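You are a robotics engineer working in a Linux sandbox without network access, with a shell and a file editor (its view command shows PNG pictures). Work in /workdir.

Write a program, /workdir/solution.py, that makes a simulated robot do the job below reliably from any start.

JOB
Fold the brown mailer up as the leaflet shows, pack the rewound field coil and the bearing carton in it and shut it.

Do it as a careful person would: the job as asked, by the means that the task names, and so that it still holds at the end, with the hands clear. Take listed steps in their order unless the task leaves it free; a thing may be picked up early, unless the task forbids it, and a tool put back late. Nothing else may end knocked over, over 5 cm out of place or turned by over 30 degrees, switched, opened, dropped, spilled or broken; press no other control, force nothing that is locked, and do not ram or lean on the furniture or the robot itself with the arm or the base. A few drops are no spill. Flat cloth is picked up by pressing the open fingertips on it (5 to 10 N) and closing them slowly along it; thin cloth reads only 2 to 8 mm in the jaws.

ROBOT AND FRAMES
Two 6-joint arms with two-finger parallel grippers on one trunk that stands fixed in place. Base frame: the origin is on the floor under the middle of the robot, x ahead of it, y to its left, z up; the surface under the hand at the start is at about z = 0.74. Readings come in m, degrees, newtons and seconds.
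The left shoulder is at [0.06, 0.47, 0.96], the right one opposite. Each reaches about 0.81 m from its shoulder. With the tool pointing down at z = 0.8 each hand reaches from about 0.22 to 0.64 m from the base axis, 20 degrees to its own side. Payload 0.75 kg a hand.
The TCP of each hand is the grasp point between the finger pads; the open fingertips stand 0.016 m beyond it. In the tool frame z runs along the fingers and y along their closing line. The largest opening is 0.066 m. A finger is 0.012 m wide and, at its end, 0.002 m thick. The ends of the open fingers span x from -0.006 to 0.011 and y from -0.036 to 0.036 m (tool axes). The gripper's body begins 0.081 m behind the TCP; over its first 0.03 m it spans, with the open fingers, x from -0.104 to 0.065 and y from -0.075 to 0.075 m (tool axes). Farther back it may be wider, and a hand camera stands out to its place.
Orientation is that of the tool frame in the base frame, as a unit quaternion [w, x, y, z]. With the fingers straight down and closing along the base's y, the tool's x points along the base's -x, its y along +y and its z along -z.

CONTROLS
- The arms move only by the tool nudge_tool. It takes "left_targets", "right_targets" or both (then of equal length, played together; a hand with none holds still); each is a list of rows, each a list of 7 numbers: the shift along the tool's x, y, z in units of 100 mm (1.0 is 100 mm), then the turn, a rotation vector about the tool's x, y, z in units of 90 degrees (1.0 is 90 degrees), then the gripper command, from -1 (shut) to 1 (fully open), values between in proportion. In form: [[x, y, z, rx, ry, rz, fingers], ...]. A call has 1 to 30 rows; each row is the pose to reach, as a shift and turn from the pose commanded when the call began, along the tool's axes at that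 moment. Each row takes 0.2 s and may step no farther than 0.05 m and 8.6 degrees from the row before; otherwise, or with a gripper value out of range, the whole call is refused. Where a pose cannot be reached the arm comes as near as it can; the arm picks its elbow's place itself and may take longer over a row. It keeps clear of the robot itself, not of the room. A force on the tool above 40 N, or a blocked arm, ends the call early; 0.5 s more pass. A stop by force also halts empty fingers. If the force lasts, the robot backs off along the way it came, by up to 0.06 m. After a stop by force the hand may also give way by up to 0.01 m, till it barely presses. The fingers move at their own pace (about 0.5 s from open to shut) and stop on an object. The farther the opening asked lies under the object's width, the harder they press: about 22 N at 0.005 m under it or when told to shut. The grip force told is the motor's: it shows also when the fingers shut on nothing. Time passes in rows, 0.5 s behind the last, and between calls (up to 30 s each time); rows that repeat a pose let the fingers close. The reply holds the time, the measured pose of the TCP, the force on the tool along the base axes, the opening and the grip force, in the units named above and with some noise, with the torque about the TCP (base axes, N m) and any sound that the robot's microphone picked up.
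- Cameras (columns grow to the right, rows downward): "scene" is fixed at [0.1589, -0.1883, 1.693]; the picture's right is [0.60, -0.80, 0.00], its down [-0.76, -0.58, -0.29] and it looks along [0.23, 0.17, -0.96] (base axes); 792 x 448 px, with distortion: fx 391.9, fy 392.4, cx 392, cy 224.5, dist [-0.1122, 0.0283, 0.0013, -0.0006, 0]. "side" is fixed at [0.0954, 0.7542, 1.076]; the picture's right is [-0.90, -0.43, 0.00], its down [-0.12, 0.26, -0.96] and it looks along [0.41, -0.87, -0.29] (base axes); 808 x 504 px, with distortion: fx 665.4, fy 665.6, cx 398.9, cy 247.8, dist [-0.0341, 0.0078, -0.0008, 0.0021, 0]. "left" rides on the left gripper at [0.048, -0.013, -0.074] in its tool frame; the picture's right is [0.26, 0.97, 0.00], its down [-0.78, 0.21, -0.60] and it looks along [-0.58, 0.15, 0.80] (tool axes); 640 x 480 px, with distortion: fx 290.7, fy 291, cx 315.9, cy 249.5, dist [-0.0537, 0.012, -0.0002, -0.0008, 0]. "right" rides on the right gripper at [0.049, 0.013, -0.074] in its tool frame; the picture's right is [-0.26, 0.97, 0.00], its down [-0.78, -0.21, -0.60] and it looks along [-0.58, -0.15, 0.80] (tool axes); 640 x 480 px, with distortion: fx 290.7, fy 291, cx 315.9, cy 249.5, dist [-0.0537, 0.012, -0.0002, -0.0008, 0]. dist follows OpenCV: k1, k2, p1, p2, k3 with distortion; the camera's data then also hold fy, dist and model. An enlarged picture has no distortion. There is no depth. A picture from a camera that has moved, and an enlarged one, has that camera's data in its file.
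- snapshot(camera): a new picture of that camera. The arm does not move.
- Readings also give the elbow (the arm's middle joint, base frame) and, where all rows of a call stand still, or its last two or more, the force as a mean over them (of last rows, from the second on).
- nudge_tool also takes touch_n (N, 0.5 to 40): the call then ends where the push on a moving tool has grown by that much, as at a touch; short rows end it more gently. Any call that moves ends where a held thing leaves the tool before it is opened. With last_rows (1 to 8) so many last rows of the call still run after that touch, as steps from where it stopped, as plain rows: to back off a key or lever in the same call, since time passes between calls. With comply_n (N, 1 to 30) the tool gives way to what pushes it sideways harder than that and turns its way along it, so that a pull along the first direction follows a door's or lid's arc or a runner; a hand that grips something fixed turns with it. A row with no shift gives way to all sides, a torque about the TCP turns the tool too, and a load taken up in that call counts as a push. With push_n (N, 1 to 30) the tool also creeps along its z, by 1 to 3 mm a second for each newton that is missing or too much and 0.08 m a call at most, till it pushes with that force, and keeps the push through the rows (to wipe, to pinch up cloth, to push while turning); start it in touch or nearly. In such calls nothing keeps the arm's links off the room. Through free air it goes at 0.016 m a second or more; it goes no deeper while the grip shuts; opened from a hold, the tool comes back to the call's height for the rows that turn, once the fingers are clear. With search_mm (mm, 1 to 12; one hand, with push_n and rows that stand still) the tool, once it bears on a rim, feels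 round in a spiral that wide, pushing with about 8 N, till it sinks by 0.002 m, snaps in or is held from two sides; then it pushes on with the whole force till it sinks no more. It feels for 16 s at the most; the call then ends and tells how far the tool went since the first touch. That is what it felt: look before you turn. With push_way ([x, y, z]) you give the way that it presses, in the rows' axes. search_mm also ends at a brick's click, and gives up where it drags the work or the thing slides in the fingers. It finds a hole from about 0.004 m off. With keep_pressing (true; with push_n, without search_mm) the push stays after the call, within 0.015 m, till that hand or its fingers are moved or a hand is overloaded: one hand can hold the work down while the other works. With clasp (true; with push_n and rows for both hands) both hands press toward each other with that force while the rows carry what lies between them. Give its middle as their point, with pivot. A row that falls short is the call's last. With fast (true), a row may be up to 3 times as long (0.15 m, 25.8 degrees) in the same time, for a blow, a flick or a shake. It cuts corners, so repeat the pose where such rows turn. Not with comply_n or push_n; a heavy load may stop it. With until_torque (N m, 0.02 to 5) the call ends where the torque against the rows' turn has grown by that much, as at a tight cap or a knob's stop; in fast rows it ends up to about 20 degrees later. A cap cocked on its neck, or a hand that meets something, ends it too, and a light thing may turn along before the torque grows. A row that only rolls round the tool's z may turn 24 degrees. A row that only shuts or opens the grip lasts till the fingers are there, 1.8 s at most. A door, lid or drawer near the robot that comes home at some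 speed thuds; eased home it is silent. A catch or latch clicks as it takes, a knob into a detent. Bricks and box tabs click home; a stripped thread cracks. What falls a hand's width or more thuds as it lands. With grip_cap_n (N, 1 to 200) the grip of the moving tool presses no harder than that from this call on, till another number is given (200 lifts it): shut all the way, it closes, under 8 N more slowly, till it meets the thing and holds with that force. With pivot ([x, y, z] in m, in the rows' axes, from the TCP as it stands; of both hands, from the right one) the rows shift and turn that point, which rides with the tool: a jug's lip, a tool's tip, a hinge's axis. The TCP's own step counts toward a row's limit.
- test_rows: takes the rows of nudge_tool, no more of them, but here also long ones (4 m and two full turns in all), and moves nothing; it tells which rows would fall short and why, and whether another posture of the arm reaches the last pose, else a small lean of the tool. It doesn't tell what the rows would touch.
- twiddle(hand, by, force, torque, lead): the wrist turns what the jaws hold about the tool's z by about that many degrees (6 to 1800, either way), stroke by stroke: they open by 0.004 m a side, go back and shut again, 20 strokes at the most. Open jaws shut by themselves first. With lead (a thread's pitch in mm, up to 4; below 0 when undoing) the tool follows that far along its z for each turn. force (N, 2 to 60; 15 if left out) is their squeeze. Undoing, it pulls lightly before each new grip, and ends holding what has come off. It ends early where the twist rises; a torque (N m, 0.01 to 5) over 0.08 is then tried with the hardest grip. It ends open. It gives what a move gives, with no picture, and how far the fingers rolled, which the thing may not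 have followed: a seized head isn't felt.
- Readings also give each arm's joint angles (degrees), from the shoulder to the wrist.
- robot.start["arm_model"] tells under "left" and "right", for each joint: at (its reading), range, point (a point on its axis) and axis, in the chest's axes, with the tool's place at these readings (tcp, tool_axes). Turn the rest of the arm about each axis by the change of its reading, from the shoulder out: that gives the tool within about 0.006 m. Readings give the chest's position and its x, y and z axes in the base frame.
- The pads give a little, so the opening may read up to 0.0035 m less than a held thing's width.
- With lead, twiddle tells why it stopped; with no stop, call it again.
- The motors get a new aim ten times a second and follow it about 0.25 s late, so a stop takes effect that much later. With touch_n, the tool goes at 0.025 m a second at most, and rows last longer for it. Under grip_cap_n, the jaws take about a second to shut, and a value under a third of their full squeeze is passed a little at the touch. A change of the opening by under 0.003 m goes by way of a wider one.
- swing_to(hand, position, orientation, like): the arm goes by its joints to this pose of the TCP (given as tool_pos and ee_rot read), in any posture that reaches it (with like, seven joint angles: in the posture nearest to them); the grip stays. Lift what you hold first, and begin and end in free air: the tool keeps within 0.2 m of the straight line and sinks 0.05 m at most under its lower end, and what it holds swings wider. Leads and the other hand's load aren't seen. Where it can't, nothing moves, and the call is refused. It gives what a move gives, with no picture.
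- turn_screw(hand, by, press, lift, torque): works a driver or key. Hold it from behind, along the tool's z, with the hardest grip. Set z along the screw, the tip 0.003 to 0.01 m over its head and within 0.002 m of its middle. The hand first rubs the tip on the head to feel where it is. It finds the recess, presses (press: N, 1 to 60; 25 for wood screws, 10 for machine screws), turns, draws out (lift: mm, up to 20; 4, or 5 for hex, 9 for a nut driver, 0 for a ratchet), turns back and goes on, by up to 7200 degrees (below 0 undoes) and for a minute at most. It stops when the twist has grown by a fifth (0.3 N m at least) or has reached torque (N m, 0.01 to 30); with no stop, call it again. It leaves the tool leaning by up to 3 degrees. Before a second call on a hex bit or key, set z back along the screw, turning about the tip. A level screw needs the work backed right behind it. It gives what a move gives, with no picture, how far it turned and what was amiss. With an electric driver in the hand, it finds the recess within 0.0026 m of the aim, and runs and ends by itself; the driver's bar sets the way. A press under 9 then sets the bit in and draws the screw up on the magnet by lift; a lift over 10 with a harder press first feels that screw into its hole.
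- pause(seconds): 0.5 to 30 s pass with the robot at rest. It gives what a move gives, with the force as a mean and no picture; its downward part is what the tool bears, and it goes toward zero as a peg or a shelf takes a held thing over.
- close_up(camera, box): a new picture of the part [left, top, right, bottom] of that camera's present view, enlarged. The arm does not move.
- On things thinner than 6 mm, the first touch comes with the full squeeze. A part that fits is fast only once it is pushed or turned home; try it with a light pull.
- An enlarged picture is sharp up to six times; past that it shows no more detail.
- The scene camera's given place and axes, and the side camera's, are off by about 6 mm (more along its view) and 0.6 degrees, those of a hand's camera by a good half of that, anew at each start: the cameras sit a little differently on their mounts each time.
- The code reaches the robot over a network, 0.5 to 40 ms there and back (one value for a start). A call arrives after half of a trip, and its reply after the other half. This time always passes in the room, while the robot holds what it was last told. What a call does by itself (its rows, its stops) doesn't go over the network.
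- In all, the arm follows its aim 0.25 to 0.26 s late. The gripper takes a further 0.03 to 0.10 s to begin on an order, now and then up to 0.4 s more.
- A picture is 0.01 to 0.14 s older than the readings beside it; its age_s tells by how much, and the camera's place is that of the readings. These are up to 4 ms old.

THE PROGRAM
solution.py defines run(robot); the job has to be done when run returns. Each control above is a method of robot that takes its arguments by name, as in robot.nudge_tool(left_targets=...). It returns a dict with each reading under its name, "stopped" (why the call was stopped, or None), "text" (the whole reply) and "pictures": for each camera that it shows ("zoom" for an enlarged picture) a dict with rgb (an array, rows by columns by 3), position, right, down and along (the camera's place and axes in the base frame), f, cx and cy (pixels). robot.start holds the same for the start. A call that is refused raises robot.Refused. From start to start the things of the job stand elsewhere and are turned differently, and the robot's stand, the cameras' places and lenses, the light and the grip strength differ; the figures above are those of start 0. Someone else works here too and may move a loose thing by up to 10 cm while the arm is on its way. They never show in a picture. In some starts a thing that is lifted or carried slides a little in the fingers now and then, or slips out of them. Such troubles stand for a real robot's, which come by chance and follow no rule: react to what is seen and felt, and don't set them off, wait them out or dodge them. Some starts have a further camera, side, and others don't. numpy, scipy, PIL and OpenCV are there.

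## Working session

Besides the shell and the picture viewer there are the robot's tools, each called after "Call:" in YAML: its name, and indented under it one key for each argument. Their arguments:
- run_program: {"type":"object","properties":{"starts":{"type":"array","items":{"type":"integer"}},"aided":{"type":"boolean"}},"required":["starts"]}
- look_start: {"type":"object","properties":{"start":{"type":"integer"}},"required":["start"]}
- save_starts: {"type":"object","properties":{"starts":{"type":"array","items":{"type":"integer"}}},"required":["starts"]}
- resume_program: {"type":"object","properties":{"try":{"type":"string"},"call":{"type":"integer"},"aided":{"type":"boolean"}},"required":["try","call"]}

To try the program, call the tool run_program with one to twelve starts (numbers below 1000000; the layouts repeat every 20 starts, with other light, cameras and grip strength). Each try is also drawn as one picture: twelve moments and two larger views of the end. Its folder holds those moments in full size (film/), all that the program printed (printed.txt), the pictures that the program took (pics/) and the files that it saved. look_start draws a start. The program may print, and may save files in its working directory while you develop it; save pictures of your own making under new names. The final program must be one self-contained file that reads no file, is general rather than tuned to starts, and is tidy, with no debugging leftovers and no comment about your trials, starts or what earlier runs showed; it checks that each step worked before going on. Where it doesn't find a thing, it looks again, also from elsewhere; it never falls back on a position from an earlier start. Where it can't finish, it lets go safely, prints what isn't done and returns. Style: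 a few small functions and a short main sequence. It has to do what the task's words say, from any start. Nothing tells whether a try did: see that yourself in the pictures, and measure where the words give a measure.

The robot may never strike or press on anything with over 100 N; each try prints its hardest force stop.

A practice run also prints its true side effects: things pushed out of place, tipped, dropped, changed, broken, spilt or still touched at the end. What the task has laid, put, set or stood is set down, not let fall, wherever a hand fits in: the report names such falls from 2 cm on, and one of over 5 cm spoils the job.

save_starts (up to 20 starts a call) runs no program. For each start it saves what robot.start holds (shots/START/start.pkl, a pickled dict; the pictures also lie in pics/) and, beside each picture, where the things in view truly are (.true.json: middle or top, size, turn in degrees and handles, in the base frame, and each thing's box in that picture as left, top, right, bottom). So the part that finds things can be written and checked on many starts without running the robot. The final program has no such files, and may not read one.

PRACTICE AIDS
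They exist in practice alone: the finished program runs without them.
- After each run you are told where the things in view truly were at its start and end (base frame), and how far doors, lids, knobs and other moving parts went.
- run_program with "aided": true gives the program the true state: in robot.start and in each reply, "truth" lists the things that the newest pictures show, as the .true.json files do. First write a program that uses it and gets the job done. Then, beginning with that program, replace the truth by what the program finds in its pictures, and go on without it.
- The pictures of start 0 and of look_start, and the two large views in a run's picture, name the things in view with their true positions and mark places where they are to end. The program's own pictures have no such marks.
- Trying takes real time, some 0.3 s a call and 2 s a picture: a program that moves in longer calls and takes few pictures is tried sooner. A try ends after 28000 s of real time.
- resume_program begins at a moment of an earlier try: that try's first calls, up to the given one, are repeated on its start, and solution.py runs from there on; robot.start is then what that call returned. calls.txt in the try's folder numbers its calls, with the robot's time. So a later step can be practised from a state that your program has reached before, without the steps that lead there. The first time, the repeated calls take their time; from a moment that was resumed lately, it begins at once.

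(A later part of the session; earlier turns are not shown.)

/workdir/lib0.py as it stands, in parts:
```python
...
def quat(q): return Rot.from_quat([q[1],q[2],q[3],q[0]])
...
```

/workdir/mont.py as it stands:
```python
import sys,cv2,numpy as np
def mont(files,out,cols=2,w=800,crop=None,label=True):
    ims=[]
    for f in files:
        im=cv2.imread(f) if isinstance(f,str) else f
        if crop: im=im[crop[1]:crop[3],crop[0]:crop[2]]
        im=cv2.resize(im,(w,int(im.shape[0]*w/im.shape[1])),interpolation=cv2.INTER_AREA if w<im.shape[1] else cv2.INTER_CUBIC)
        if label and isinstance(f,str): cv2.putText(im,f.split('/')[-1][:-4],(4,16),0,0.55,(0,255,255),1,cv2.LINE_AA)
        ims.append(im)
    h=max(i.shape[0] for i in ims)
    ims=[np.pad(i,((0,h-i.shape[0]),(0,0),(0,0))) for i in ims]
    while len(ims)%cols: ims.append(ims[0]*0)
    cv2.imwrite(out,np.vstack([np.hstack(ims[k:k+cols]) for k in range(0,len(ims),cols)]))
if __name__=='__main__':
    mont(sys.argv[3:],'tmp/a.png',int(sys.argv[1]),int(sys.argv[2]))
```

```bash
cd /workdir; cat > kin.py <<'E'
import numpy as np
def rz(a): c,s=np.cos(a),np.sin(a); return np.array([[c,-s,0],[s,c,0],[0,0,1]])
def ry(a): c,s=np.cos(a),np.sin(a); return np.array([[c,0,s],[0,1,0],[-s,0,c]])
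def rx(a): c,s=np.cos(a),np.sin(a); return np.array([[1,0,0],[0,c,-s],[0,s,c]])
SH={'left':np.array([0.06,0.47,0.96]),'right':np.array([0.06,-0.47,0.96])}
SG={'left':np.array([-1,1,1,-1,1,-1]),'right':np.ones(6)}
UP=np.array([0.05955,0,0.3]); FORE=0.3; HAND=0.1998
def rdq(r,h): return np.radians(np.delete(r[h+'_joint angles'],2))*SG[h]
def chain(h,q):
    R0=rz(q[0]); R1=R0@ry(q[1]); e=SH[h]+R1@UP; R2=R1@ry(q[2]); w=e+R2[:,2]*FORE
    R3=R2@rz(q[3]); R4=R3@ry(q[4]); R=R4@rz(q[5])
    return w+R[:,2]*HAND,R,np.array([SH[h],SH[h],e,w,w,w]),np.array([R0[:,2],R0[:,1],R0[:,1],R2[:,2],R3[:,1],R[:,2]])
def fk(h,q): return chain(h,q)[:2]
def jac(h,q):
    p,R,o,a=chain(h,q); return np.vstack([np.cross(a,p-o).T,a.T])
def ik(h,p,R,near=None):
    w=p-R[:,2]*HAND-SH[h]; q0=np.arctan2(w[1],w[0]); r=np.hypot(w[0],w[1]); d=np.hypot(r,w[2]); L=np.linalg.norm(UP); o=np.arctan2(UP[0],UP[2])
    c=np.clip((d*d-L*L-FORE**2)/(2*L*FORE),-1,1); e=np.arccos(c)
    q1=np.arctan2(r,w[2])-np.arctan2(FORE*np.sin(e),L+FORE*c)-o; q2=e+o
    W=(rz(q0)@ry(q1+q2)).T@R
    q4=np.arccos(np.clip(W[2,2],-1,1)); q3=np.arctan2(W[1,2],W[0,2]); q5=np.arctan2(W[2,1],-W[2,0])
    a=np.array([q0,q1,q2,q3,q4,q5]); b=np.array([q0,q1,q2,q3+np.pi,-q4,q5+np.pi])
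    if near is None: near=np.array([q0,q1,q2,0,1,0])
    C=[near+(x-near+np.pi)%(2*np.pi)-np.pi for x in (a,b)]
    return min(C,key=lambda x:np.abs(x-near).sum())
E
cat > tmp/db.py <<'E'
import pickle,numpy as np,sys
sys.path.insert(0,'.')
from kin import *; from lib0 import quat
np.set_printoptions(precision=2,suppress=True,linewidth=190)
am,T,log,pics=pickle.load(open('runs/005_start0/cal.pkl','rb'))
for h in ('left','right'):
    prev=None;pc=None;n=0
    print(h)
    for i,(c,r) in enumerate(log):
        q=rdq(r,h); qc=ik(h,*c[h],near=q); qm=ik(h,np.array(r[h+'_tool_pos']),quat(r[h+'_ee_rot']).as_matrix(),near=q)
        if pc is not None and np.abs(qc-pc).max()>1e-6:
            n+=1
            if h=='left' and n<50 or n<14: print(i,'dcmd',np.degrees(qc-pc),'err',np.degrees(q-qc),'tau',-jac(h,q).T@np.r_[r[h+'_contact_force'],r[h+'_torque']])
        pc=qc
E
python3 tmp/db.py
```

```text
left
1 dcmd [-35.81  38.    -3.71   0.   -34.29 -38.17] err [-0.14 -0.62  0.65 -0.   -0.14  0.13] tau [ 0.39 -0.24 -2.56  0.16 -1.75 -0.02]
2 dcmd [  2.7   11.51 -14.54   0.     3.03  20.4 ] err [-0.04 -0.33  0.3  -0.   -0.07  0.03] tau [-0.52 -0.65 -2.97 -0.23 -1.61 -0.  ]
3 dcmd [ -0.16  -7.41   7.89   0.    -0.48 -66.2 ] err [ 0.13  0.78 -0.09 -0.   -0.09  0.33] tau [-0.02 -0.37  2.52 -0.01  1.64 -0.04]
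4 dcmd [ -1.39  12.9  -21.98   0.     9.08  58.61] err [ 0.22 -0.72  0.78 -0.1  -0.37  0.12] tau [ 0.14 -0.91 -3.22  0.03 -1.87 -0.01]
5 dcmd [ 15.93 -26.42  35.26 -30.27 -16.72 -24.52] err [-0.01  0.81 -0.27 -0.43  0.26  0.74] tau [-0.37 -0.71  2.28  0.2   1.44 -0.07]
6 dcmd [-14.21   9.85 -15.03  15.4   -9.31 -18.25] err [ 0.1  -0.74  0.75 -0.43  0.07  0.39] tau [ 0.03 -0.25 -2.61 -0.1  -1.68  0.05]
7 dcmd [ 23.54   5.47   6.76 -38.74  22.58  87.87] err [-0.14 -0.52  0.29 -0.19 -0.01  0.01] tau [ 0.99 -0.29 -2.14 -0.62 -0.98 -0.02]
8 dcmd [ -4.69  11.65 -10.92   0.93   1.33 -85.72] err [ 0.15 -0.37  0.21 -0.42 -0.14  0.43] tau [ 0.48  0.21 -1.66 -0.48 -1.   -0.01]
9 dcmd [-21.26 -20.24  28.35  19.7  -79.69  38.9 ] err [  3.91   0.87  -5.43  28.08  19.46 -40.26] tau [-0.34 -2.07  0.98  0.05  0.4   0.06]
10 dcmd [ 11.73   7.05 -26.17   4.92  54.22  20.8 ] err [ -7.82  -6.18  20.73  24.27 -34.76 -61.66] tau [-0.39 -1.87  0.88  0.07  0.37  0.08]
11 dcmd [-11.97  -0.27   5.84  28.07  16.42 -65.97] err [ -7.85   0.79   2.79  -3.9  -18.09 -40.59] tau [ 0.16 -0.2  -2.56 -0.12 -1.26 -0.07]
12 dcmd [ 11.58   0.85  -6.58   0.     5.73 131.92] err [ -8.02  -6.06  20.07  -9.8  -26.42 -36.41] tau [-0.09 -0.85  2.41  0.14  1.59  0.04]
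13 dcmd [ -4.43  -1.28  -4.17   0.     5.46 -42.93] err [ -5.59  -6.27  18.35  -7.9  -24.37 -36.08] tau [-0.58 -2.27 -1.19 -0.24  0.19  0.  ]
14 dcmd [ 0.43 -2.63  2.05  0.    0.58 -1.14] err [ -7.01  -6.44  17.89  -6.9  -24.55 -38.44] tau [-0.57 -0.81  2.29 -0.05  1.77  0.04]
15 dcmd [  1.5   12.69 -14.96   0.     2.28  27.77] err [ -1.81 -10.93  24.26  -9.5  -26.23 -31.51] tau [ 0.58 -0.68 -2.85  0.07 -1.41  0.03]
16 dcmd [   7.29  -21.32   33.61  162.65 -101.13 -134.84] err [ -17.6    -4.01   19.65 -101.85   43.7    53.43] tau [ 0.06 -0.51  2.23 -0.08  0.48  0.06]
17 dcmd [  -1.6    17.11  -26.42 -189.81   89.77   52.13] err [ -4.4  -12.12  29.27 -29.05 -36.97  -4.5 ] tau [ 0.42  0.23 -1.48 -0.24 -0.81 -0.09]
18 dcmd [-21.41 -10.38  38.26 150.04 -43.48 -34.64] err [-13.88  10.77 -15.09 -36.58  27.51  -7.46] tau [-0.27  1.37  0.52 -0.05 -0.18  0.08]
19 dcmd [  21.69   17.49  -31.96 -181.47   38.69   53.68] err [ -6.97  -5.73  20.86 -70.02 -20.48  39.36] tau [ 0.08  2.16  1.75  0.13 -0.45 -0.12]
20 dcmd [ 9.92 -2.45  2.19 -3.52 16.3  59.5 ] err [ -8.59  -6.28  32.37 -63.9  -16.08  37.07] tau [-0.57 -2.56  0.25  0.35  1.36  0.05]
21 dcmd [ -5.4  -15.74  11.97  26.18 -26.93 -61.43] err [ -13.89   -6.54   26.   -106.08  -32.46   64.39] tau [-0.78 -1.99 -1.15  0.04  0.52  0.04]
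22 dcmd [-18.57   1.56   1.9   35.92  10.95  19.26] err [-10.43   2.     2.6   -3.7  -19.11 -43.97] tau [-0.07 -0.4  -2.45  0.   -1.12  0.04]
23 dcmd [  6.21   7.89 -13.5    0.     5.61 -25.43] err [ -6.44  -4.99  14.9   -8.6  -23.61 -35.84] tau [ 0.22  0.17 -1.77  0.05 -1.1   0.05]
24 dcmd [-1.82  2.21 -4.3   1.99  4.44 -2.84] err [ -4.72  -5.3   14.1   -9.69 -22.15 -33.8 ] tau [ 0.09 -0.51 -2.57 -0.05 -1.24  0.02]
25 dcmd [ 1.82 -2.21  4.3  -1.99 -4.44  2.84] err [ -6.44  -3.39  13.8   -8.1  -22.91 -36.34] tau [-0.1  -0.74  2.39  0.    1.43 -0.06]
26 dcmd [ 0.82  2.42 -2.84 -0.06  0.14  0.96] err [ -5.76  -5.81  16.44  -8.94 -23.86 -34.6 ] tau [ 0.32  0.23 -1.9  -0.04 -1.31 -0.04]
27 dcmd [-0.82 -2.42  2.84  0.06 -0.14 -0.96] err [ -6.44  -3.49  14.2   -8.3  -23.61 -36.14] tau [-0.02 -1.24  1.66  0.09  1.41  0.01]
28 dcmd [-0.35 -0.22 -0.28 -0.14  0.58 -0.16] err [ -6.19  -3.47  14.48  -8.66 -23.59 -35.48] tau [-0.48 -2.13 -0.66 -0.09  0.37  0.04]
29 dcmd [ 0.35  0.22  0.28  0.14 -0.58  0.16] err [ -6.54  -3.69  14.2   -8.7  -23.11 -35.54] tau [-0.07 -0.67  1.55 -0.04  0.91 -0.05]
30 dcmd [ 1.97  5.58 -8.58 -0.3   2.79  2.73] err [ -3.91  -7.67  19.79 -10.2  -25.2  -32.07] tau [ 0.43 -0.52 -2.36 -0.02 -1.08 -0.  ]
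31 dcmd [-1.97 -5.58  8.58  0.3  -2.79 -2.73] err [ -6.24  -3.49  14.5   -9.   -23.81 -34.94] tau [-0.29 -0.78  2.33  0.07  1.34  0.03]
32 dcmd [-0.2   0.57 -0.85  0.13  0.35 -0.46] err [ -6.04  -4.06  15.05  -8.73 -23.56 -35.37] tau [-0.05 -2.08 -1.87  0.02 -0.38  0.07]
33 dcmd [ 0.2  -0.57  0.85 -0.13 -0.35  0.46] err [ -6.24  -3.49  14.1   -8.6  -23.11 -35.94] tau [-0.36 -0.72  1.06 -0.02  0.78  0.01]
34 dcmd [ 0.62 -1.38  1.99 -0.81 -1.2   2.85] err [ -7.06  -3.41  14.41  -8.49 -24.01 -36.59] tau [-0.41 -0.84  2.4  -0.01  1.4   0.01]
35 dcmd [-0.62  1.38 -1.99  0.81  1.2  -2.85] err [ -6.44  -4.79  14.9   -8.4  -23.81 -35.74] tau [-0.05 -0.48 -2.31 -0.04 -1.03  0.05]
36 dcmd [-3.1   2.03 -2.65  8.09  4.19 -8.45] err [ -4.84  -4.02  11.56  -9.99 -18.3  -35.59] tau [ 0.    0.06 -2.18  0.01 -1.24  0.03]
37 dcmd [ 3.1  -2.03  2.65 -8.09 -4.19  8.45] err [ -6.74  -3.39  13.9   -8.2  -23.01 -36.44] tau [ 0.1  -0.77  2.34  0.06  1.36 -0.03]
38 dcmd [-0.29 -0.01  0.18 -0.18 -0.7   0.19] err [ -6.45  -3.38  13.83  -8.12 -22.71 -36.13] tau [ 0.42 -0.84  0.64  0.07  0.42 -0.04]
39 dcmd [ 0.29  0.01 -0.18  0.18  0.7  -0.19] err [ -6.54  -3.49  14.    -8.7  -23.31 -35.94] tau [-0.   -1.2   0.87 -0.03  0.96 -0.03]
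40 dcmd [-0.97  0.57 -0.62  2.31  0.13  4.73] err [ -5.87  -4.06  13.63  -8.01 -21.75 -36.87] tau [-0.28 -0.73 -1.64 -0.05 -0.58  0.06]
41 dcmd [ 0.97 -0.57  0.62 -2.31 -0.13 -4.73] err [ -6.74  -3.49  13.9   -8.1  -23.01 -35.74] tau [ 0.04 -0.55  2.86  0.08  1.6  -0.03]
42 dcmd [ 0.18 -0.29 -1.51 -1.99  0.96  1.62] err [ -6.02  -4.41  15.62  -8.11 -24.17 -35.16] tau [ 0.2  -1.7   0.41  0.02  0.6  -0.03]
43 dcmd [-0.18  0.29  1.51  1.99 -0.96 -1.62] err [ -6.14  -4.69  14.2   -8.8  -23.31 -35.44] tau [-0.3   0.36  1.27  0.05  0.75  0.05]
44 dcmd [-2.5  -1.31  2.81  7.42 -3.58 -3.21] err [ -6.64  -2.98  10.69  -4.62 -17.74 -41.03] tau [-0.26 -0.65 -2.78  0.06 -1.3   0.07]
45 dcmd [ 2.5   1.31 -2.81 -7.42  3.58  3.21] err [ -6.54  -4.29  14.1   -8.8  -23.41 -35.44] tau [ 0.11  0.56  1.66  0.08  0.78 -0.  ]
46 dcmd [ 0.05 -7.42 15.16  0.9  -7.04  1.51] err [-12.68   1.23   7.84  -8.2  -22.07 -41.75] tau [-0.58 -0.81  2.01  0.01  1.11  0.06]
47 dcmd [ -0.05   7.42 -15.16  -0.9    7.04  -1.51] err [ -6.54  -4.89  14.8   -8.8  -23.71 -35.44] tau [-0.12 -0.38 -2.66 -0.21 -1.27 -0.04]
48 dcmd [-3.45  3.64 -5.57  1.84  5.01 -7.03] err [ -3.89  -4.43  11.77 -10.14 -20.82 -32.91] tau [ 0.35 -0.75 -2.79  0.01 -1.33  0.03]
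49 dcmd [ 3.45 -3.64  5.57 -1.84 -5.01  7.03] err [ -6.54  -3.59  14.    -8.6  -23.01 -35.74] tau [-0.15 -0.67  2.08  0.11  1.19  0.06]
right
65 dcmd [ 44.52  61.53 -54.71   0.    -6.82  21.76] err [-0.28 -0.14  0.43 -0.3  -0.09 -0.12] tau [ 0.13 -1.36 -3.97  0.06 -2.86 -0.05]
66 dcmd [ -4.96  -6.36  20.25   0.   -13.89 -27.49] err [-0.12  1.92 -0.92 -0.3   0.6   0.17] tau [-0.38  0.21  3.75 -0.03  2.68  0.04]
67 dcmd [ -0.21   9.2  -13.98   0.     4.79  61.79] err [ 0.1   0.13 -0.14 -0.3   0.31 -0.32] tau [-0.19 -1.77 -4.05  0.03 -2.58  0.03]
68 dcmd [ 3.88 -0.14 -2.29  0.    2.43  8.88] err [ 0.01  0.27  0.15 -0.3   0.28 -0.2 ] tau [-0.38 -1.27 -3.4  -0.08 -2.3   0.03]
69 dcmd [-12.81  -8.66  12.35  21.09 -20.51 -39.14] err [ 0.13  1.32 -0.1  -0.49  0.2   0.34] tau [ 0.3   0.38  3.87 -0.26  2.67  0.07]
70 dcmd [  4.25  28.86 -49.8    2.83  45.42  71.63] err [-0.22  1.17 -2.3  -0.52  1.18  0.  ] tau [-1.15 -1.98 -2.98  0.18 -3.22  0.  ]
71 dcmd [-11.41  11.64 -13.47  18.5   12.27 -79.31] err [ 3.59 -4.58  4.77 -6.53 -7.4  29.21] tau [-0.7   0.72 -0.19 -0.19 -1.13 -0.07]
72 dcmd [  12.79  -50.12   87.94   14.69  -84.8  -111.54] err [ 12.41  12.34 -24.77 -66.12  15.61  85.15] tau [-0.03 -0.75  3.16 -0.04  2.32 -0.11]
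73 dcmd [ -8.34   6.38   1.91  26.97  12.74 122.94] err [ 14.54   0.16  -8.28 -67.29 -18.83  89.41] tau [ 0.7  -1.09  2.49 -0.04  1.38 -0.02]
74 dcmd [  1.06  17.76 -44.32 -59.83  52.47 -89.1 ] err [  6.48   3.8  -10.45  -1.86   6.1   37.61] tau [-1.66 -1.77 -4.09  0.03 -3.29 -0.01]
75 dcmd [  8.6  -13.57  10.83 -24.26 -15.3  139.37] err [  7.08  28.27 -53.68  -4.7   40.4   21.94] tau [-0.5   0.79 -0.07 -0.26 -0.86  0.07]
76 dcmd [ -4.39  14.   -14.97   0.     0.97 -99.38] err [  5.97  19.98 -39.31  -6.    33.93  21.12] tau [-0.09  0.63 -0.16 -0.05 -0.89 -0.02]
77 dcmd [ -2.19   2.27 -14.08   0.    11.81  25.03] err [  8.16  17.71 -25.33  -6.    22.22  -3.91] tau [-0.06  0.87  0.02 -0.07 -0.77  0.03]
```

```bash
cd /workdir; python3 - <<'E'
import cv2,numpy as np
im=cv2.imread('tmp/b.png')
a=cv2.resize(im[180:480,840:1040],None,fx=3,fy=3,interpolation=cv2.INTER_CUBIC)
b=cv2.resize(im[20:320,740:940],None,fx=3,fy=3,interpolation=cv2.INTER_CUBIC)
c=cv2.imread('runs/005_start0/pics/004_left.png')
c=cv2.resize(c[50:275,370:520],None,fx=4,fy=4,interpolation=cv2.INTER_CUBIC)
cv2.imwrite('tmp/a.png',np.hstack([a,b,c]))
import pickle
am,T,log,pics=pickle.load(open('runs/005_start0/cal.pkl','rb'))
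print([k for k in log[9][1]], log[9][1]['stopped'])
print(pics[8][3]['text'][:300])
E
sed -n 15,24p runs/005_start0/calls.txt
```

```text
['stopped', 't', 'left_tool_pos', 'left_ee_rot', 'left_contact_force', 'left_torque', 'left_opening', 'left_grip_force', 'left_joint angles', 'left_elbow', 'left hand out of reach, approached as far as the arm can', 'right_tool_pos', 'right_ee_rot', 'right_contact_force', 'right_torque', 'right_opening', 'right_grip_force', 'right_joint angles', 'right_elbow', "left joints allow a turn about the tool's z of", 'chest position', 'chest axes', 'truth'] None
taken
15 20.1 s snapshot
16 23.4 s nudge_tool
17 23.4 s snapshot
18 26.6 s nudge_tool
19 26.6 s snapshot
20 27.4 s nudge_tool
21 27.4 s snapshot
22 29.7 s nudge_tool
23 29.8 s snapshot
24 34.3 s nudge_tool
```

View /workdir/tmp/a.png

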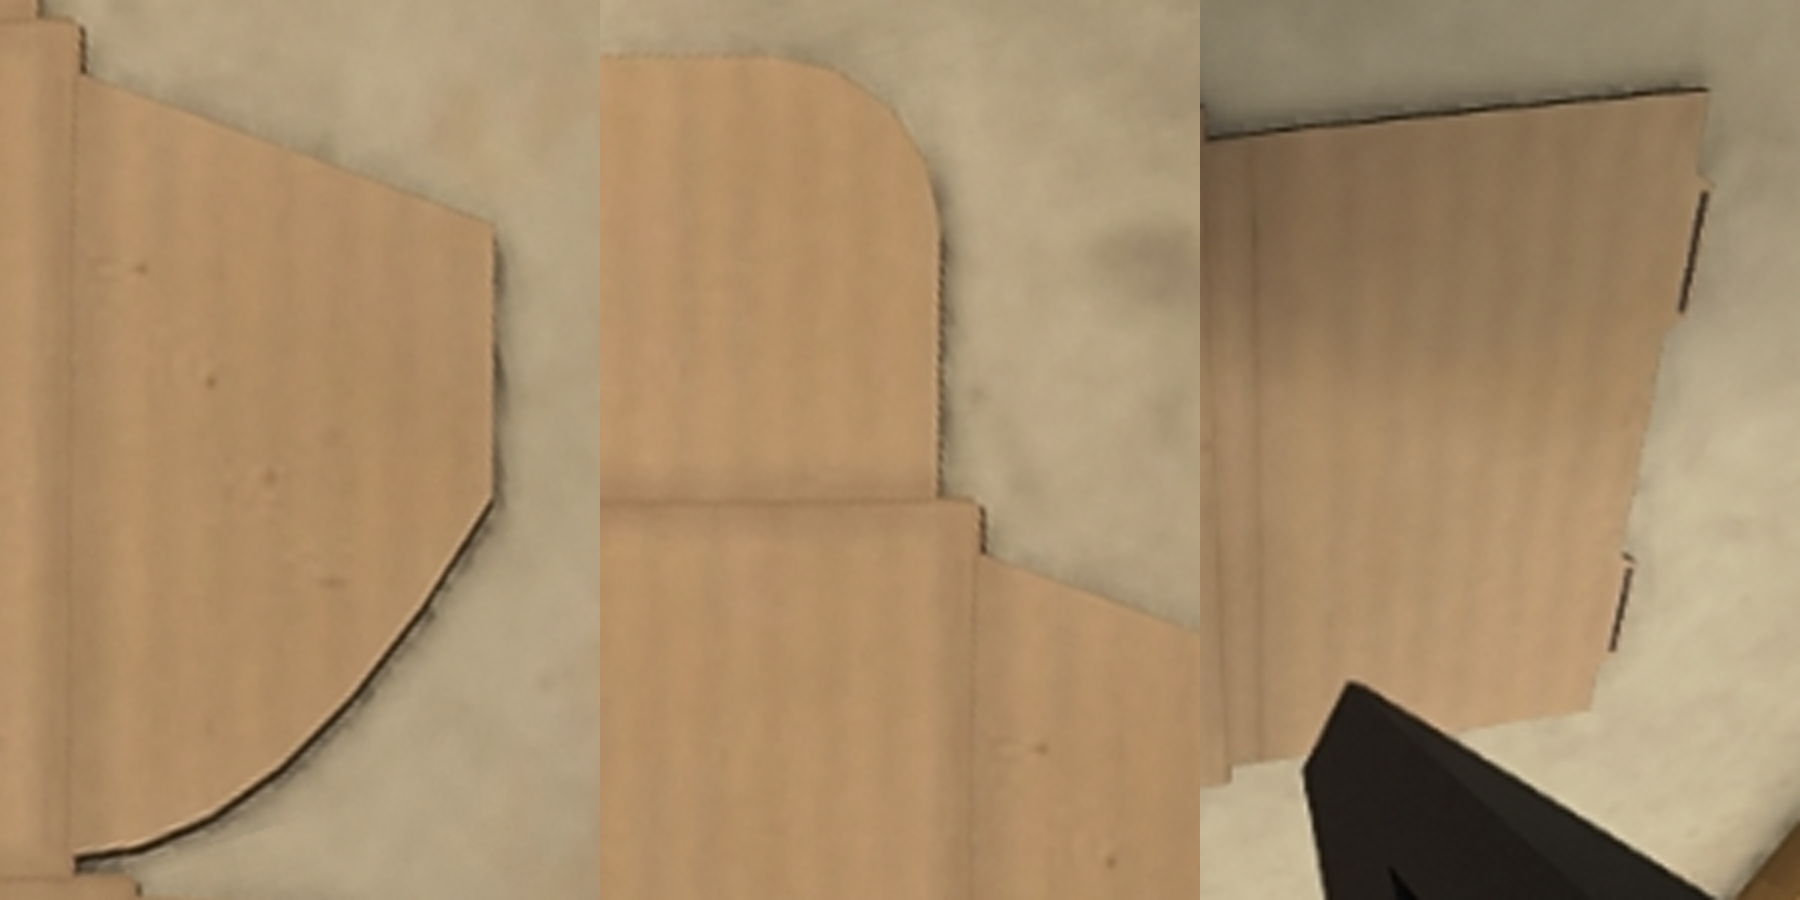

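```bash
cd /workdir; cat > vis0.py <<'E'
import numpy as np, cv2
from scipy.spatial.transform import Rotation as Rot
from scipy.ndimage import map_coordinates
HALF=[(286.5,0),(286.5,57),(284.9,65),(280.4,71.5),(274,76),(266,77.5),(229,77.5),(229,82.7),(222.5,82.7),(203.5,136),(169,136),(153,125),(138,112),(128.5,99.5),(124.5,90),(123,82.7),(119.6,82.7),(119.6,90.5),(118,90.5),(116,116.7),(101,142),(63.5,142),(59.6,139),(59.6,92),(58,96),(58,157),(54,157),(54,163),(51,224.2),(40,224.2),(39,226.5),(19,226.5),(18,224.2),(0,224.2)]
FRONT=[(-u,v) for u,v in HALF[17:-1]][::-1]+[(-119.6,11),(-114,9.6),(-110,5.6),(-108.6,0)]
def outline():
    h=HALF+FRONT; P=np.array(h+[(u,-v) for u,v in h[::-1][1:-1]],float)
    L=[P]
    for a in (1,-1):
        for b in (1,-1):
            s=np.array([(17.8,84.4),(17.8,89),(41.7,89),(41.7,84.4)])*[a,b]
            L.append(s if a*b>0 else s[::-1])
    pts=[];nor=[]
    for P in L:
        for a,b in zip(P,np.roll(P,-1,0)):
            d=np.linalg.norm(b-a)
            if d<6: continue
            n=max(1,int((d-3)/4)); t=(b-a)/d
            for k in range(n): pts.append(a+t*(1.5+(d-3)*(k+.5)/n)); nor.append([t[1],-t[0]])
    return np.c_[pts,np.full(len(pts),3.)]/1000,np.c_[nor,np.zeros(len(pts))]
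def project(c,X):
    x=X[...,0]/X[...,2]; y=X[...,1]/X[...,2]
    if 'dist' in c:
        k1,k2,p1,p2,k3=c['dist']; r=np.minimum(x*x+y*y,3); f=1+k1*r+k2*r*r+k3*r**3
        x,y=x*f+2*p1*x*y+p2*(r+2*x*x),y*f+p1*(r+2*y*y)+2*p2*x*y
    return np.stack([x*c['f']+c['cx'],y*c.get('fy',c['f'])+c['cy']],-1)
def cam(c): 
    R=np.stack([c['right'],c['down'],c['along']],1); u,_,v=np.linalg.svd(R); return np.array(c['position']),u@v
def feat(c):
    im=c['rgb'].astype('f4'); s=im.sum(2)
    dark=cv2.dilate(cv2.morphologyEx((s<0.45*np.percentile(s,80)).astype('u1'),cv2.MORPH_OPEN,np.ones((5,5))),np.ones((7,7)))
    f=(im[...,0]-im[...,1])/(cv2.GaussianBlur(cv2.dilate(s,np.ones((5,5))),(0,0),3)+20)
    return cv2.GaussianBlur(f,(0,0),0.7),dark
def fit(c,R,t,draw=None):
    """R,t: blank in camera frame"""
    f,dark=feat(c); P,N=outline(); H,W=f.shape
    R0,t0=R.copy(),t.copy()
    for rng,wid in ((30,6),(30,6),(20,4),(12,3),(8,2),(5,1),(3,1),(3,1),(2.5,1)):
        X=P@R.T+t; ok=X[:,2]>0.03; x=project(c,X); tn=project(c,(P+np.cross([0,0,1],N)*1e-3)@R.T+t)-x
        n=np.stack([tn[:,1],-tn[:,0]],1); n/=np.linalg.norm(n,axis=1)[:,None]; n*=np.sign(((project(c,(P+N*1e-3)@R.T+t)-x)*n).sum(1))[:,None]
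        ok&=(x[:,0]>3)&(x[:,0]<W-4)&(x[:,1]>3)&(x[:,1]<H-4)
        d=np.arange(-rng,rng+.1,.5); S=x[:,None]+n[:,None]*d[None,:,None]
        smp=lambda im,S,o=1: map_coordinates(im,[S[...,1],S[...,0]],order=o,mode='nearest')
        g=cv2.GaussianBlur(f,(0,0),wid/2) if wid>1 else f
        G=smp(g,S-n[:,None]*wid)-smp(g,S+n[:,None]*wid); D=(smp(dark,S+n[:,None]*wid,0)>0)|(smp(dark,S,0)>0); G[D]=0
        k=np.argmax(G*np.exp(-0.5*(d/rng)**2),1); i=np.arange(len(k)); m=G[i,k]; ok&=(m>0.012)&(k>0)&(k<len(d)-1)
        k=np.clip(k,1,len(d)-2); a,b=G[i,k-1],G[i,k+1]; ok&=(a>0)&(b>0)&(smp(dark,x,0)==0); off=d[k]+.5*np.clip(.5*(a-b)/(a+b-2*m-1e-9),-1,1)
        tg=x+n*off[:,None]
        for it in range(6):
            X=P[ok]@R.T+t; x0=project(c,X); e=((tg[ok]-x0)*n[ok]).sum(1)
            J=np.stack([((project(c,X+dd*1e-5)-x0)*n[ok]).sum(1)/1e-5 for dd in [np.cross(v,X) for v in np.eye(3)]+list(np.eye(3))],1)
            w=1/(1+(e/(rng/6))**2)**2; pr=np.diag([1/0.07**2]*3+[1/0.008**2]*3)*(rng/3)**2
            cur=np.r_[Rot.from_matrix(R@R0.T).as_rotvec(),t-R@R0.T@t0]
            A=J.T@(J*w[:,None]); s=np.linalg.solve(A+pr,J.T@(w*e)-pr@cur); dR=Rot.from_rotvec(s[:3]).as_matrix(); R=dR@R; t=dR@t+s[3:]
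    if draw:
        im=cv2.resize(c['rgb'][...,::-1],None,fx=2,fy=2)
        for p,o in zip(project(c,P@R.T+t),ok):
            if abs(p).max()<1e4: cv2.circle(im,(int(p[0]*2+1),int(p[1]*2+1)),2,(0,255,0) if o else (0,0,255),-1)
        cv2.imwrite(draw,im)
    return R,t,(np.abs(e)<1).sum(),np.median(np.abs(e)),np.linalg.inv(A+pr)*0.25,(P[ok],N[ok],e,X[:,2])
E
cat > tmp/pnp.py <<'E'
import pickle,numpy as np,sys
sys.path.insert(0,'.')
from kin import *; from lib0 import quat; from vis0 import *
np.set_printoptions(precision=1,suppress=True,linewidth=190)
am,T,log,pics=pickle.load(open('runs/005_start0/cal.pkl','rb'))
a=np.arctan2(0.22+0.144,0.282-0.417)-np.pi/2; M=rz(a); o=np.array([0.3494,0.0378,0.74])
out=[]
for i,(h,k,c,r) in enumerate(pics):
    p,C=cam(c); R,t,n,e,cov,_=fit(c,C.T@M,C.T@(o-p),f'tmp/fit{i}.png')
    Ct=M@R.T; pt=o-Ct@t; q=rdq(log[k][1],h); tp=np.array(log[k][1][h+'_tool_pos']); tt=pt+Ct@C.T@(tp-p)
    print(i,h,n,round(e,2),'q',np.degrees(q),'dcam',(pt-p)*1000,'dtcp',(tt-tp)*1000,'rot',np.degrees(Rot.from_matrix(Ct@C.T).as_rotvec()),'sd',np.sqrt(np.diag(cov))[3:].max().round(4)*1000)
    out.append((h,k,q,p,C,pt,Ct,n,e,cov))
pickle.dump(out,open('tmp/pnp.pkl','wb'))
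E
python3 tmp/pnp.py; python3 mont.py 3 640 tmp/fit{0,1,4,22,23,26}.png
```

```text
0 left 195 0.22 q [-56.5  18.  108.8  -0.   53.1 -58.6] dcam [-5.8 -0.2 -3.8] dtcp [-1.4 -3.5 -1.3] rot [ 1.2 -2.5 -5.4] sd 0.2
1 left 142 0.16 q [-53.7  29.8  93.9  -0.   56.2 -38.3] dcam [-3.7  0.9 -5. ] dtcp [-0.6 -2.3 -2.6] rot [ 1.3 -2.6 -5.3] sd 0.3
2 left 148 0.24 q [ -53.7   23.5  101.4   -0.    55.7 -104.2] dcam [-8.1 -5.1 -2.9] dtcp [-0.8 -5.8 -0.8] rot [ 1.3 -2.6 -5.2] sd 0.5
3 left 177 0.17 q [-55.   34.9  80.3  -0.1  64.5 -45.8] dcam [-5.   0.3 -4.9] dtcp [-1.2 -2.4 -2.2] rot [ 1.4 -2.8 -4.9] sd 0.2
4 left 231 0.27 q [-39.3  10.  114.5 -30.7  48.4 -69.7] dcam [-10.8  -4.7  -5.1] dtcp [-5.  -3.3 -3.8] rot [ 1.8 -3.2 -4.9] sd 0.3
5 left 281 0.2 q [-53.4  18.3 100.5 -15.3  38.9 -88.3] dcam [-13.   -5.2  -6. ] dtcp [-6.5 -6.1 -3.1] rot [ 1.6 -4.1 -4.7] sd 0.3
6 left 251 0.29 q [-30.1  24.  106.8 -53.8  61.4  -0.8] dcam [-11.1  -0.3  -8.1] dtcp [-10.5   0.1  -8.2] rot [ 1.5 -3.  -4.9] sd 0.2
7 left 122 0.29 q [-34.5  35.8  95.8 -53.1  62.6 -86.1] dcam [-14.   -8.1  -5. ] dtcp [-9.7 -3.1 -7.3] rot [ 1.2 -3.1 -4.6] sd 0.5
8 left 188 0.17 q [-52.   16.8 118.5  -4.9   2.5 -87.9] dcam [-13.   -7.5  -6.1] dtcp [ -9.3 -11.3  -2.2] rot [ 1.8 -3.6 -5.2] sd 0.3
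9 left 183 0.16 q [-52.   16.8 118.5  -3.8   2.5 -88.5] dcam [-13.   -7.5  -6.1] dtcp [ -9.3 -11.5  -2.1] rot [ 1.9 -3.8 -5.4] sd 0.4
10 left 175 0.18 q [ -64.    23.5  106.4   -3.9   35.6 -133.4] dcam [-13.3  -9.1  -2.8] dtcp [-5.2 -8.9 -1.5] rot [ 1.  -3.6 -5.4] sd 0.2
11 left 255 0.3 q [-52.6  17.5 117.1  -9.8  33.    2.7] dcam [-0.3 -0.  -3.5] dtcp [-2.2 -3.2 -2.6] rot [ 1.4 -2.5 -5.8] sd 0.1
12 left 240 0.2 q [-54.6  16.  111.2  -7.9  40.5 -39.9] dcam [-5.9 -0.  -4.9] dtcp [-3.6 -3.6 -2.4] rot [ 1.4 -3.  -5.5] sd 0.2
13 left 259 0.22 q [-55.6  13.2 112.8  -6.9  40.9 -43.4] dcam [-6.  -0.4 -5.1] dtcp [-3.5 -4.  -2.4] rot [ 1.4 -3.1 -5.4] sd 0.2
14 left 214 0.33 q [-48.9  21.4 104.2  -9.5  41.5  -8.7] dcam [-2.   0.5 -4.3] dtcp [-2.3 -2.6 -2.9] rot [ 1.6 -2.7 -5.4] sd 0.2
15 left 238 0.21 q [-57.4   7.  133.2  60.8  10.3 -58.6] dcam [-0.8 -4.3 -1. ] dtcp [-5.5 -9.6 -0.2] rot [ 1.9 -2.6 -5.9] sd 0.2
16 left 238 0.31 q [-45.8  16.  116.4 -56.2  19.4 -64.4] dcam [-14.8  -9.4  -4.4] dtcp [-9.6 -8.8 -2.8] rot [ 2.  -3.7 -5. ] sd 0.3
17 left 199 0.16 q [ -76.7   28.5  110.3   86.3   40.4 -102. ] dcam [-5.5 -6.3  0.4] dtcp [ -9.6 -13.7   2.6] rot [ 1.9 -2.7 -5.5] sd 0.6
18 left 140 0.18 q [ -48.1   29.5  114.3 -128.6   31.1   -1.5] dcam [-19.6 -10.8  -3.1] dtcp [-17.5 -10.5  -2.6] rot [ 1.8 -3.8 -5.1] sd 0.7
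19 left 212 0.24 q [ -39.8   26.5  128.  -126.    51.8   55.7] dcam [-17.8  -6.1  -7.5] dtcp [-20.2  -9.7  -5.8] rot [ 1.3 -3.3 -5.2] sd 0.7
20 left 248 0.31 q [ -50.5   10.5  133.6 -142.     8.5   21.6] dcam [-15.1 -11.1  -3.6] dtcp [-10.9 -12.1  -1.3] rot [ 2.  -3.2 -5.4] sd 0.2
21 left 251 0.17 q [-65.6  20.6 112.1  -3.7  32.8 -67.5] dcam [-9.  -1.4 -5.2] dtcp [-5.6 -6.  -2.3] rot [ 0.7 -3.1 -5.7] sd 0.2
22 right 262 0.26 q [60.5 40.8 58.6 -0.3 80.8 37.9] dcam [-6.4 -4.5 -1.9] dtcp [-6.4 -2.  -1.7] rot [ 0.2 -0.2  2.5] sd 0.3
23 right 272 0.24 q [55.7 36.5 77.5 -0.3 67.6 10.7] dcam [-4.3 -6.3 -1.4] dtcp [-5.  -4.1 -1.1] rot [ 0.3 -0.2  2.4] sd 0.2
24 right 141 0.18 q [55.7 43.9 64.3 -0.3 72.1 72. ] dcam [-6.2  1.6 -0.2] dtcp [-5.6  3.1 -0.4] rot [-0.1  0.3  2.3] sd 0.5
25 right 172 0.19 q [59.5 43.9 62.3 -0.3 74.5 81. ] dcam [-7.9  0.8 -1.7] dtcp [-6.6  2.6 -1.7] rot [-0.1  0.1  2.6] sd 0.4
26 right 195 0.26 q [46.8 36.3 74.4 20.6 53.9 42.4] dcam [-6.6 -0.5 -0.6] dtcp [-5.6  1.2  0.4] rot [ 0.1 -1.2  1.9] sd 0.3
27 right 161 0.23 q [ 50.7  65.   22.4  23.4 100.3 113.7] dcam [-4.   5.6  2. ] dtcp [-2.6  6.2  1.3] rot [1.1 0.1 2.5] sd 0.6
28 right 218 0.27 q [ 43.1  70.9  16.   35.9 104.   63.6] dcam [-5.   0.7  3.7] dtcp [-4.2  2.6  3.7] rot [ 1.3 -0.5  2. ] sd 0.2
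29 right 224 0.25 q [64.7 37.7 74.4 -9.  42.2  8. ] dcam [-0.5 -7.3 -4.4] dtcp [-1.9 -5.5 -3.6] rot [-0.1 -1.1  2.1] sd 0.2
30 right 196 0.18 q [ 58.5  31.9  92.8  16.8  20.5 135.2] dcam [-1.1  4.2  2.7] dtcp [0.7 4.1 2.9] rot [-0.2 -1.2  1.9] sd 0.2
31 right 217 0.33 q [51.5 53.3 46.3 22.4 97.9 -5.7] dcam [-3.3 -6.5  0.2] dtcp [-4.1 -4.2  1.2] rot [ 1.7 -0.3  2. ] sd 0.3
32 right 158 0.21 q [ 60.7  64.2  13.9  -4.7 116.9 118. ] dcam [-3.9  5.5 -1.2] dtcp [-2.3  6.3 -1.8] rot [0.3 1.4 2.6] sd 0.7
33 right 201 0.2 q [ 55.2  69.9  13.3  -6.  111.4  17.8] dcam [-2.9 -5.5  1.1] dtcp [-3.9 -2.8  0.5] rot [0.5 0.8 2.7] sd 0.4
34 right 202 0.19 q [ 55.2  69.9  13.2  -6.  111.5  17.8] dcam [-2.9 -5.5  1.1] dtcp [-4.  -2.8  0.5] rot [0.6 0.8 2.7] sd 0.4
35 right 130 0.16 q [ 57.2  48.2  63.4  -5.2  84.2 128.1] dcam [-3.9  4.5 -2.8] dtcp [-2.5  4.9 -3.2] rot [0.4 1.3 2.2] sd 0.4
36 right 99 0.17 q [59.4 46.6 72.3 -4.7 77.1 98. ] dcam [-6.5  2.9 -1.2] dtcp [-5.6  3.9 -1.8] rot [0.  1.1 2.1] sd 0.4
37 right 115 0.18 q [ 54.9  59.6  36.8  19.1  99.2 114.9] dcam [-6.3  4.7  0.4] dtcp [-4.4  5.4 -0.5] rot [1.2 0.3 2.5] sd 0.5
38 right 119 0.22 q [47.1 50.6 54.1 16.9 84.5 95.1] dcam [-6.2  3.5  2.2] dtcp [-4.4  4.9  1.4] rot [ 1.1 -0.1  2.5] sd 0.9
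39 right 45 0.12 q [49.5 43.7 87.4 42.7 42.5 83.7] dcam [0.1 3.4 0.9] dtcp [-0.1  3.7  0.9] rot [0.3 0.3 1.6] sd 2.0
40 right 82 0.16 q [ 54.3  32.7 102.4  47.1  39.7  77.6] dcam [-1.7  2.8  4.5] dtcp [-0.7  4.3  4.3] rot [ 1.1 -0.5  1.7] sd 1.0
41 right 170 0.17 q [ 47.1  47.9  78.1  47.9  79.8 -25. ] dcam [-4.1 -6.7 -1.8] dtcp [-3.7 -4.5  0.1] rot [ 2.3 -1.2  1. ] sd 0.4
42 right 188 0.3 q [ 50.1  64.3  28.6  23.8 103.8   2.6] dcam [-3.9 -6.3  0.6] dtcp [-4.6 -4.   1.5] rot [ 1.6 -0.4  2.2] sd 0.2
43 right 204 0.3 q [62.4 56.9 42.1 -4.  97.4  5.2] dcam [-2.9 -7.1 -0.3] dtcp [-4.2 -5.  -0.5] rot [0.5 0.5 2.6] sd 0.2
```

View /workdir/tmp/a.png

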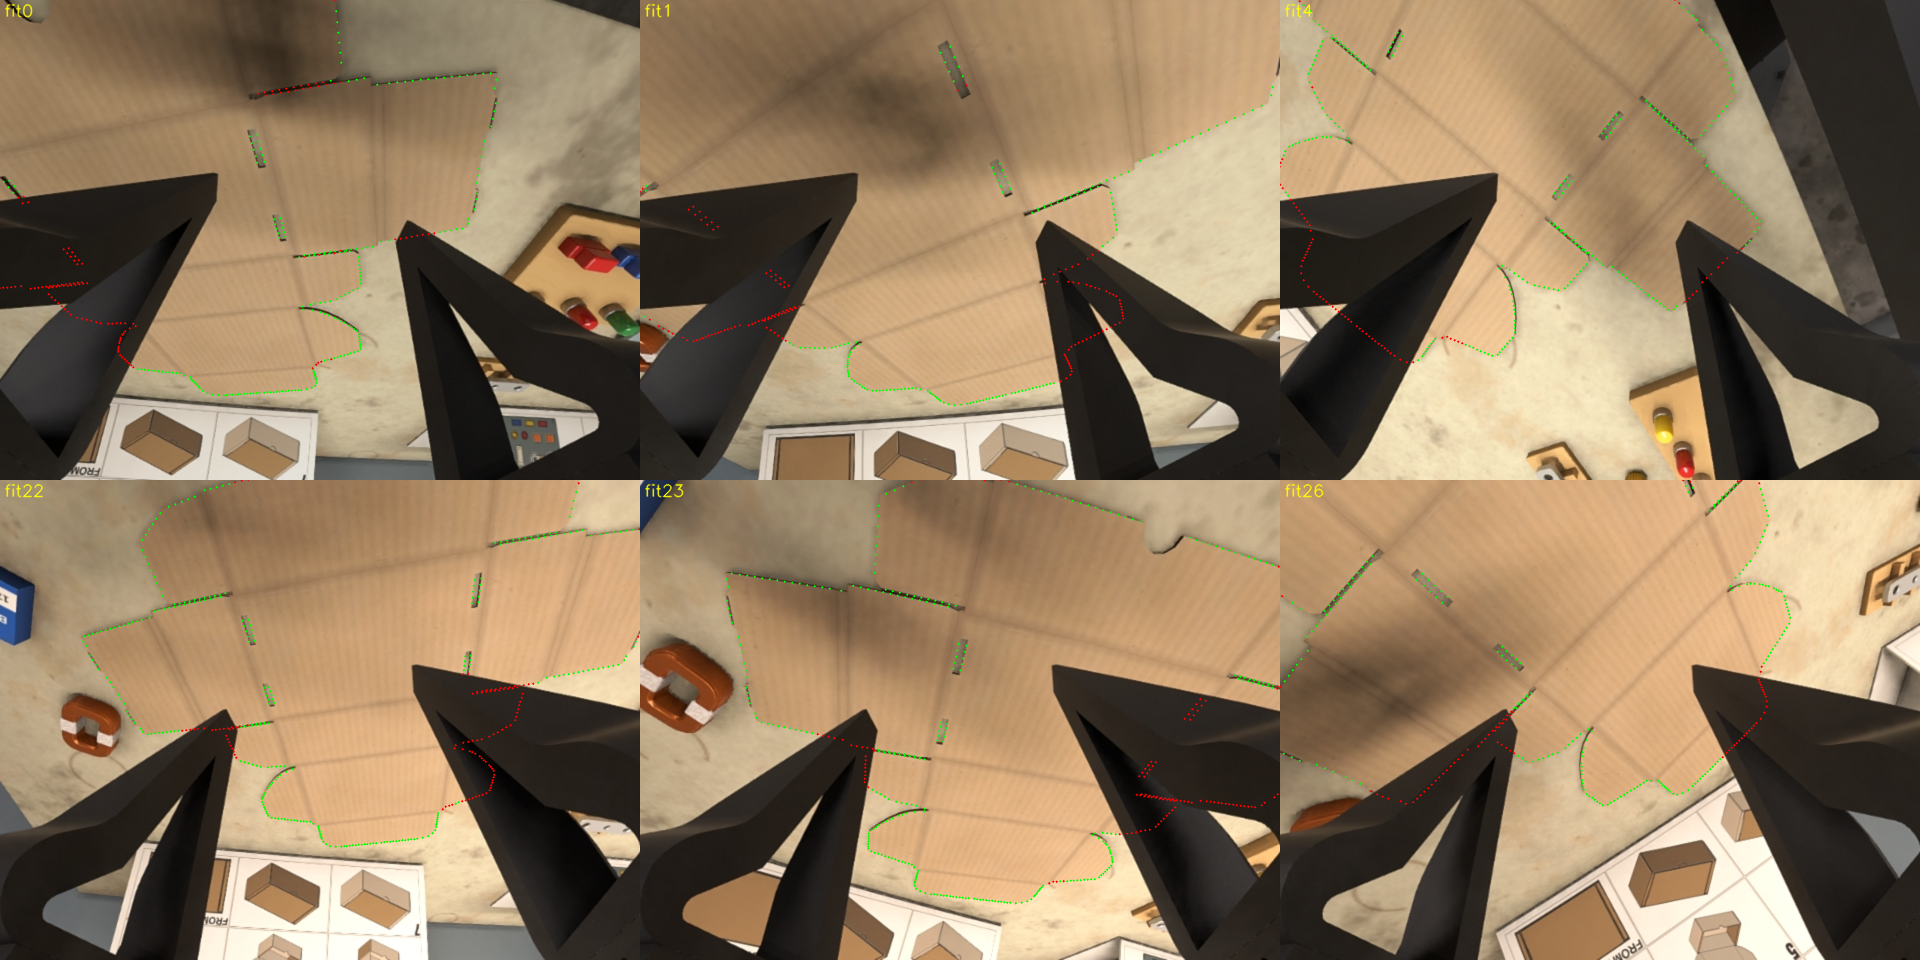

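```bash
cd /workdir; cat > tmp/cal.py <<'E'
import pickle,numpy as np,sys
sys.path.insert(0,'.')
from kin import *; from lib0 import quat
from scipy.spatial.transform import Rotation as Rot
np.set_printoptions(precision=2,suppress=True,linewidth=190)
am,T,log,pics=pickle.load(open('runs/005_start0/cal.pkl','rb'))
D=pickle.load(open('tmp/pnp.pkl','rb'))
def sk(v): return np.array([[0,-v[2],v[1]],[v[2],0,-v[0]],[-v[1],v[0],0]])
for H in ('left','right'):
  for use in (['cam','const'],['cam','joint'],['cam','const','joint'],['cam','const','joint','grav'],['cam','const','joint','back'],['cam','const','lin'],['cam','const','joint','lin'],['cam','const','joint','grav','back']):
    A=[];y=[]
    for h,k,q,p,C,pt,Ct,n,e,cov in D:
        if h!=H or n<100: continue
        tp,R=fk(h,q); tp=np.array(log[k][1][h+'_tool_pos']); J=jac(h,q); tt=pt+Ct@C.T@(tp-p)
        y.append(np.r_[(tt-tp)*1000,Rot.from_matrix(Ct@C.T).as_rotvec()*100])
        S=np.diag([1000]*3+[100]*3); d=np.pi/180
        dq=np.sign(q-rdq(log[k-1][1],h))
        _,_,o,a=chain(h,q); g=np.array([np.cross(a[j],tp-0.1*R[:,2]-o[j])[2] for j in range(6)])
        B={'cam':np.block([[R*1e-3,sk(p-tp)@R*d],[np.zeros((3,3)),R*d]]),'const':np.diag([1e-3]*3+[d]*3),'joint':J*d,'grav':(J*g/0.3*d)[:,1:5],'back':J*dq*d,
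           'lin':np.hstack([np.diag([1e-3]*3+[d]*3)*x/0.1 for x in tp-[0.35,0,0.85]])}
        A.append(S@np.hstack([B[u] for u in use]))
    A=np.array(A);y=np.array(y); a=A.reshape(-1,A.shape[2]); x=np.linalg.solve(a.T@a+0.003*np.eye(a.shape[1]),a.T@y.ravel()); r=y-A@x
    print(H,use,'res mm',r[:,:3].std(0),'deg',r[:,3:].std(0)*0.573)
    if 'lin' not in use: print('     ',x)
E
python3 tmp/cal.py
```

```text
left ['cam', 'const'] res mm [4.6  3.45 2.07] deg [0.27 0.27 0.26]
      [-0.36  5.21 -1.02  0.49  0.06  0.59 -6.11 -9.37 -2.35  1.8  -2.85 -4.8 ]
left ['cam', 'joint'] res mm [0.48 0.61 0.44] deg [0.15 0.17 0.09]
      [ 2.84  2.63  0.43  0.3  -0.08  1.12 -1.58  0.61 -0.77  3.56 -0.16  0.73]
left ['cam', 'const', 'joint'] res mm [0.46 0.35 0.43] deg [0.07 0.11 0.07]
      [ 2.21  1.67 -0.01  0.32  0.11 -0.27 -4.01 -2.65 -0.71  0.15 -0.1  -0.2  -1.    0.58 -0.82  3.59 -0.13  2.34]
left ['cam', 'const', 'joint', 'grav'] res mm [0.45 0.31 0.42] deg [0.09 0.1  0.07]
      [ 2.14  1.26 -0.24  0.31  0.11 -0.8  -3.86 -2.61 -1.5   0.23 -0.04 -0.17 -1.02  0.33 -0.94  3.6  -0.16  2.89 -0.11 -0.2   0.47  0.45]
left ['cam', 'const', 'joint', 'back'] res mm [0.45 0.35 0.41] deg [0.08 0.11 0.06]
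      [ 2.24  1.75 -0.1   0.33  0.12 -0.16 -3.85 -3.19 -0.9   0.13 -0.09 -0.21 -0.97  0.49 -0.71  3.62 -0.14  2.24  0.01  0.   -0.02 -0.01 -0.01  0.05]
left ['cam', 'const', 'lin'] res mm [4.06 2.99 1.75] deg [0.13 0.17 0.2 ]
left ['cam', 'const', 'joint', 'lin'] res mm [0.24 0.22 0.42] deg [0.06 0.09 0.07]
left ['cam', 'const', 'joint', 'grav', 'back'] res mm [0.44 0.32 0.4 ] deg [0.09 0.1  0.06]
      [ 2.16  1.38 -0.32  0.32  0.11 -0.63 -3.71 -3.07 -1.7   0.22 -0.04 -0.19 -1.    0.16 -0.78  3.62 -0.16  2.72 -0.18 -0.11  0.43  0.42  0.01 -0.01 -0.02 -0.   -0.01  0.05]
right ['cam', 'const'] res mm [0.79 0.64 0.61] deg [0.13 0.17 0.16]
      [ 7.11 -1.51  0.91  0.36 -0.25 -2.83 -0.04  0.15 -0.32  0.42  0.23 -0.37]
right ['cam', 'joint'] res mm [0.52 0.45 0.53] deg [0.14 0.15 0.1 ]
      [ 6.79 -1.2   1.66  0.41 -0.18 -2.26 -0.12 -0.33  0.56  0.44 -0.56 -0.48]
right ['cam', 'const', 'joint'] res mm [0.51 0.45 0.52] deg [0.14 0.15 0.1 ]
      [ 6.69 -0.72  1.78  0.4  -0.21 -1.68  0.72 -0.55 -0.64 -0.06  0.1  -0.11 -0.02 -0.41  0.58  0.43 -0.56 -1.08]
right ['cam', 'const', 'joint', 'grav'] res mm [0.52 0.44 0.5 ] deg [0.14 0.15 0.1 ]
      [ 6.61 -0.47  1.78  0.41 -0.21 -1.38  0.89 -0.54  0.53  0.01  0.02 -0.12 -0.02  0.03  0.56  0.46 -0.58 -1.38  0.17  0.01 -0.26  0.16]
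right ['cam', 'const', 'joint', 'back'] res mm [0.51 0.45 0.52] deg [0.14 0.16 0.1 ]
      [ 6.7  -0.72  1.92  0.41 -0.2  -1.67  0.81 -0.61 -0.6  -0.07  0.1  -0.12 -0.01 -0.42  0.57  0.42 -0.56 -1.09  0.    0.01  0.02 -0.02  0.01  0.01]
right ['cam', 'const', 'lin'] res mm [0.66 0.57 0.43] deg [0.13 0.14 0.14]
right ['cam', 'const', 'joint', 'lin'] res mm [0.43 0.36 0.33] deg [0.13 0.14 0.08]
right ['cam', 'const', 'joint', 'grav', 'back'] res mm [0.51 0.42 0.51] deg [0.14 0.16 0.1 ]
      [ 6.62 -0.5   1.86  0.41 -0.21 -1.41  1.09 -0.67  0.38 -0.01  0.02 -0.14  0.01  0.02  0.55  0.47 -0.56 -1.35  0.17  0.01 -0.27  0.23  0.    0.02  0.02 -0.   -0.    0.01]
```

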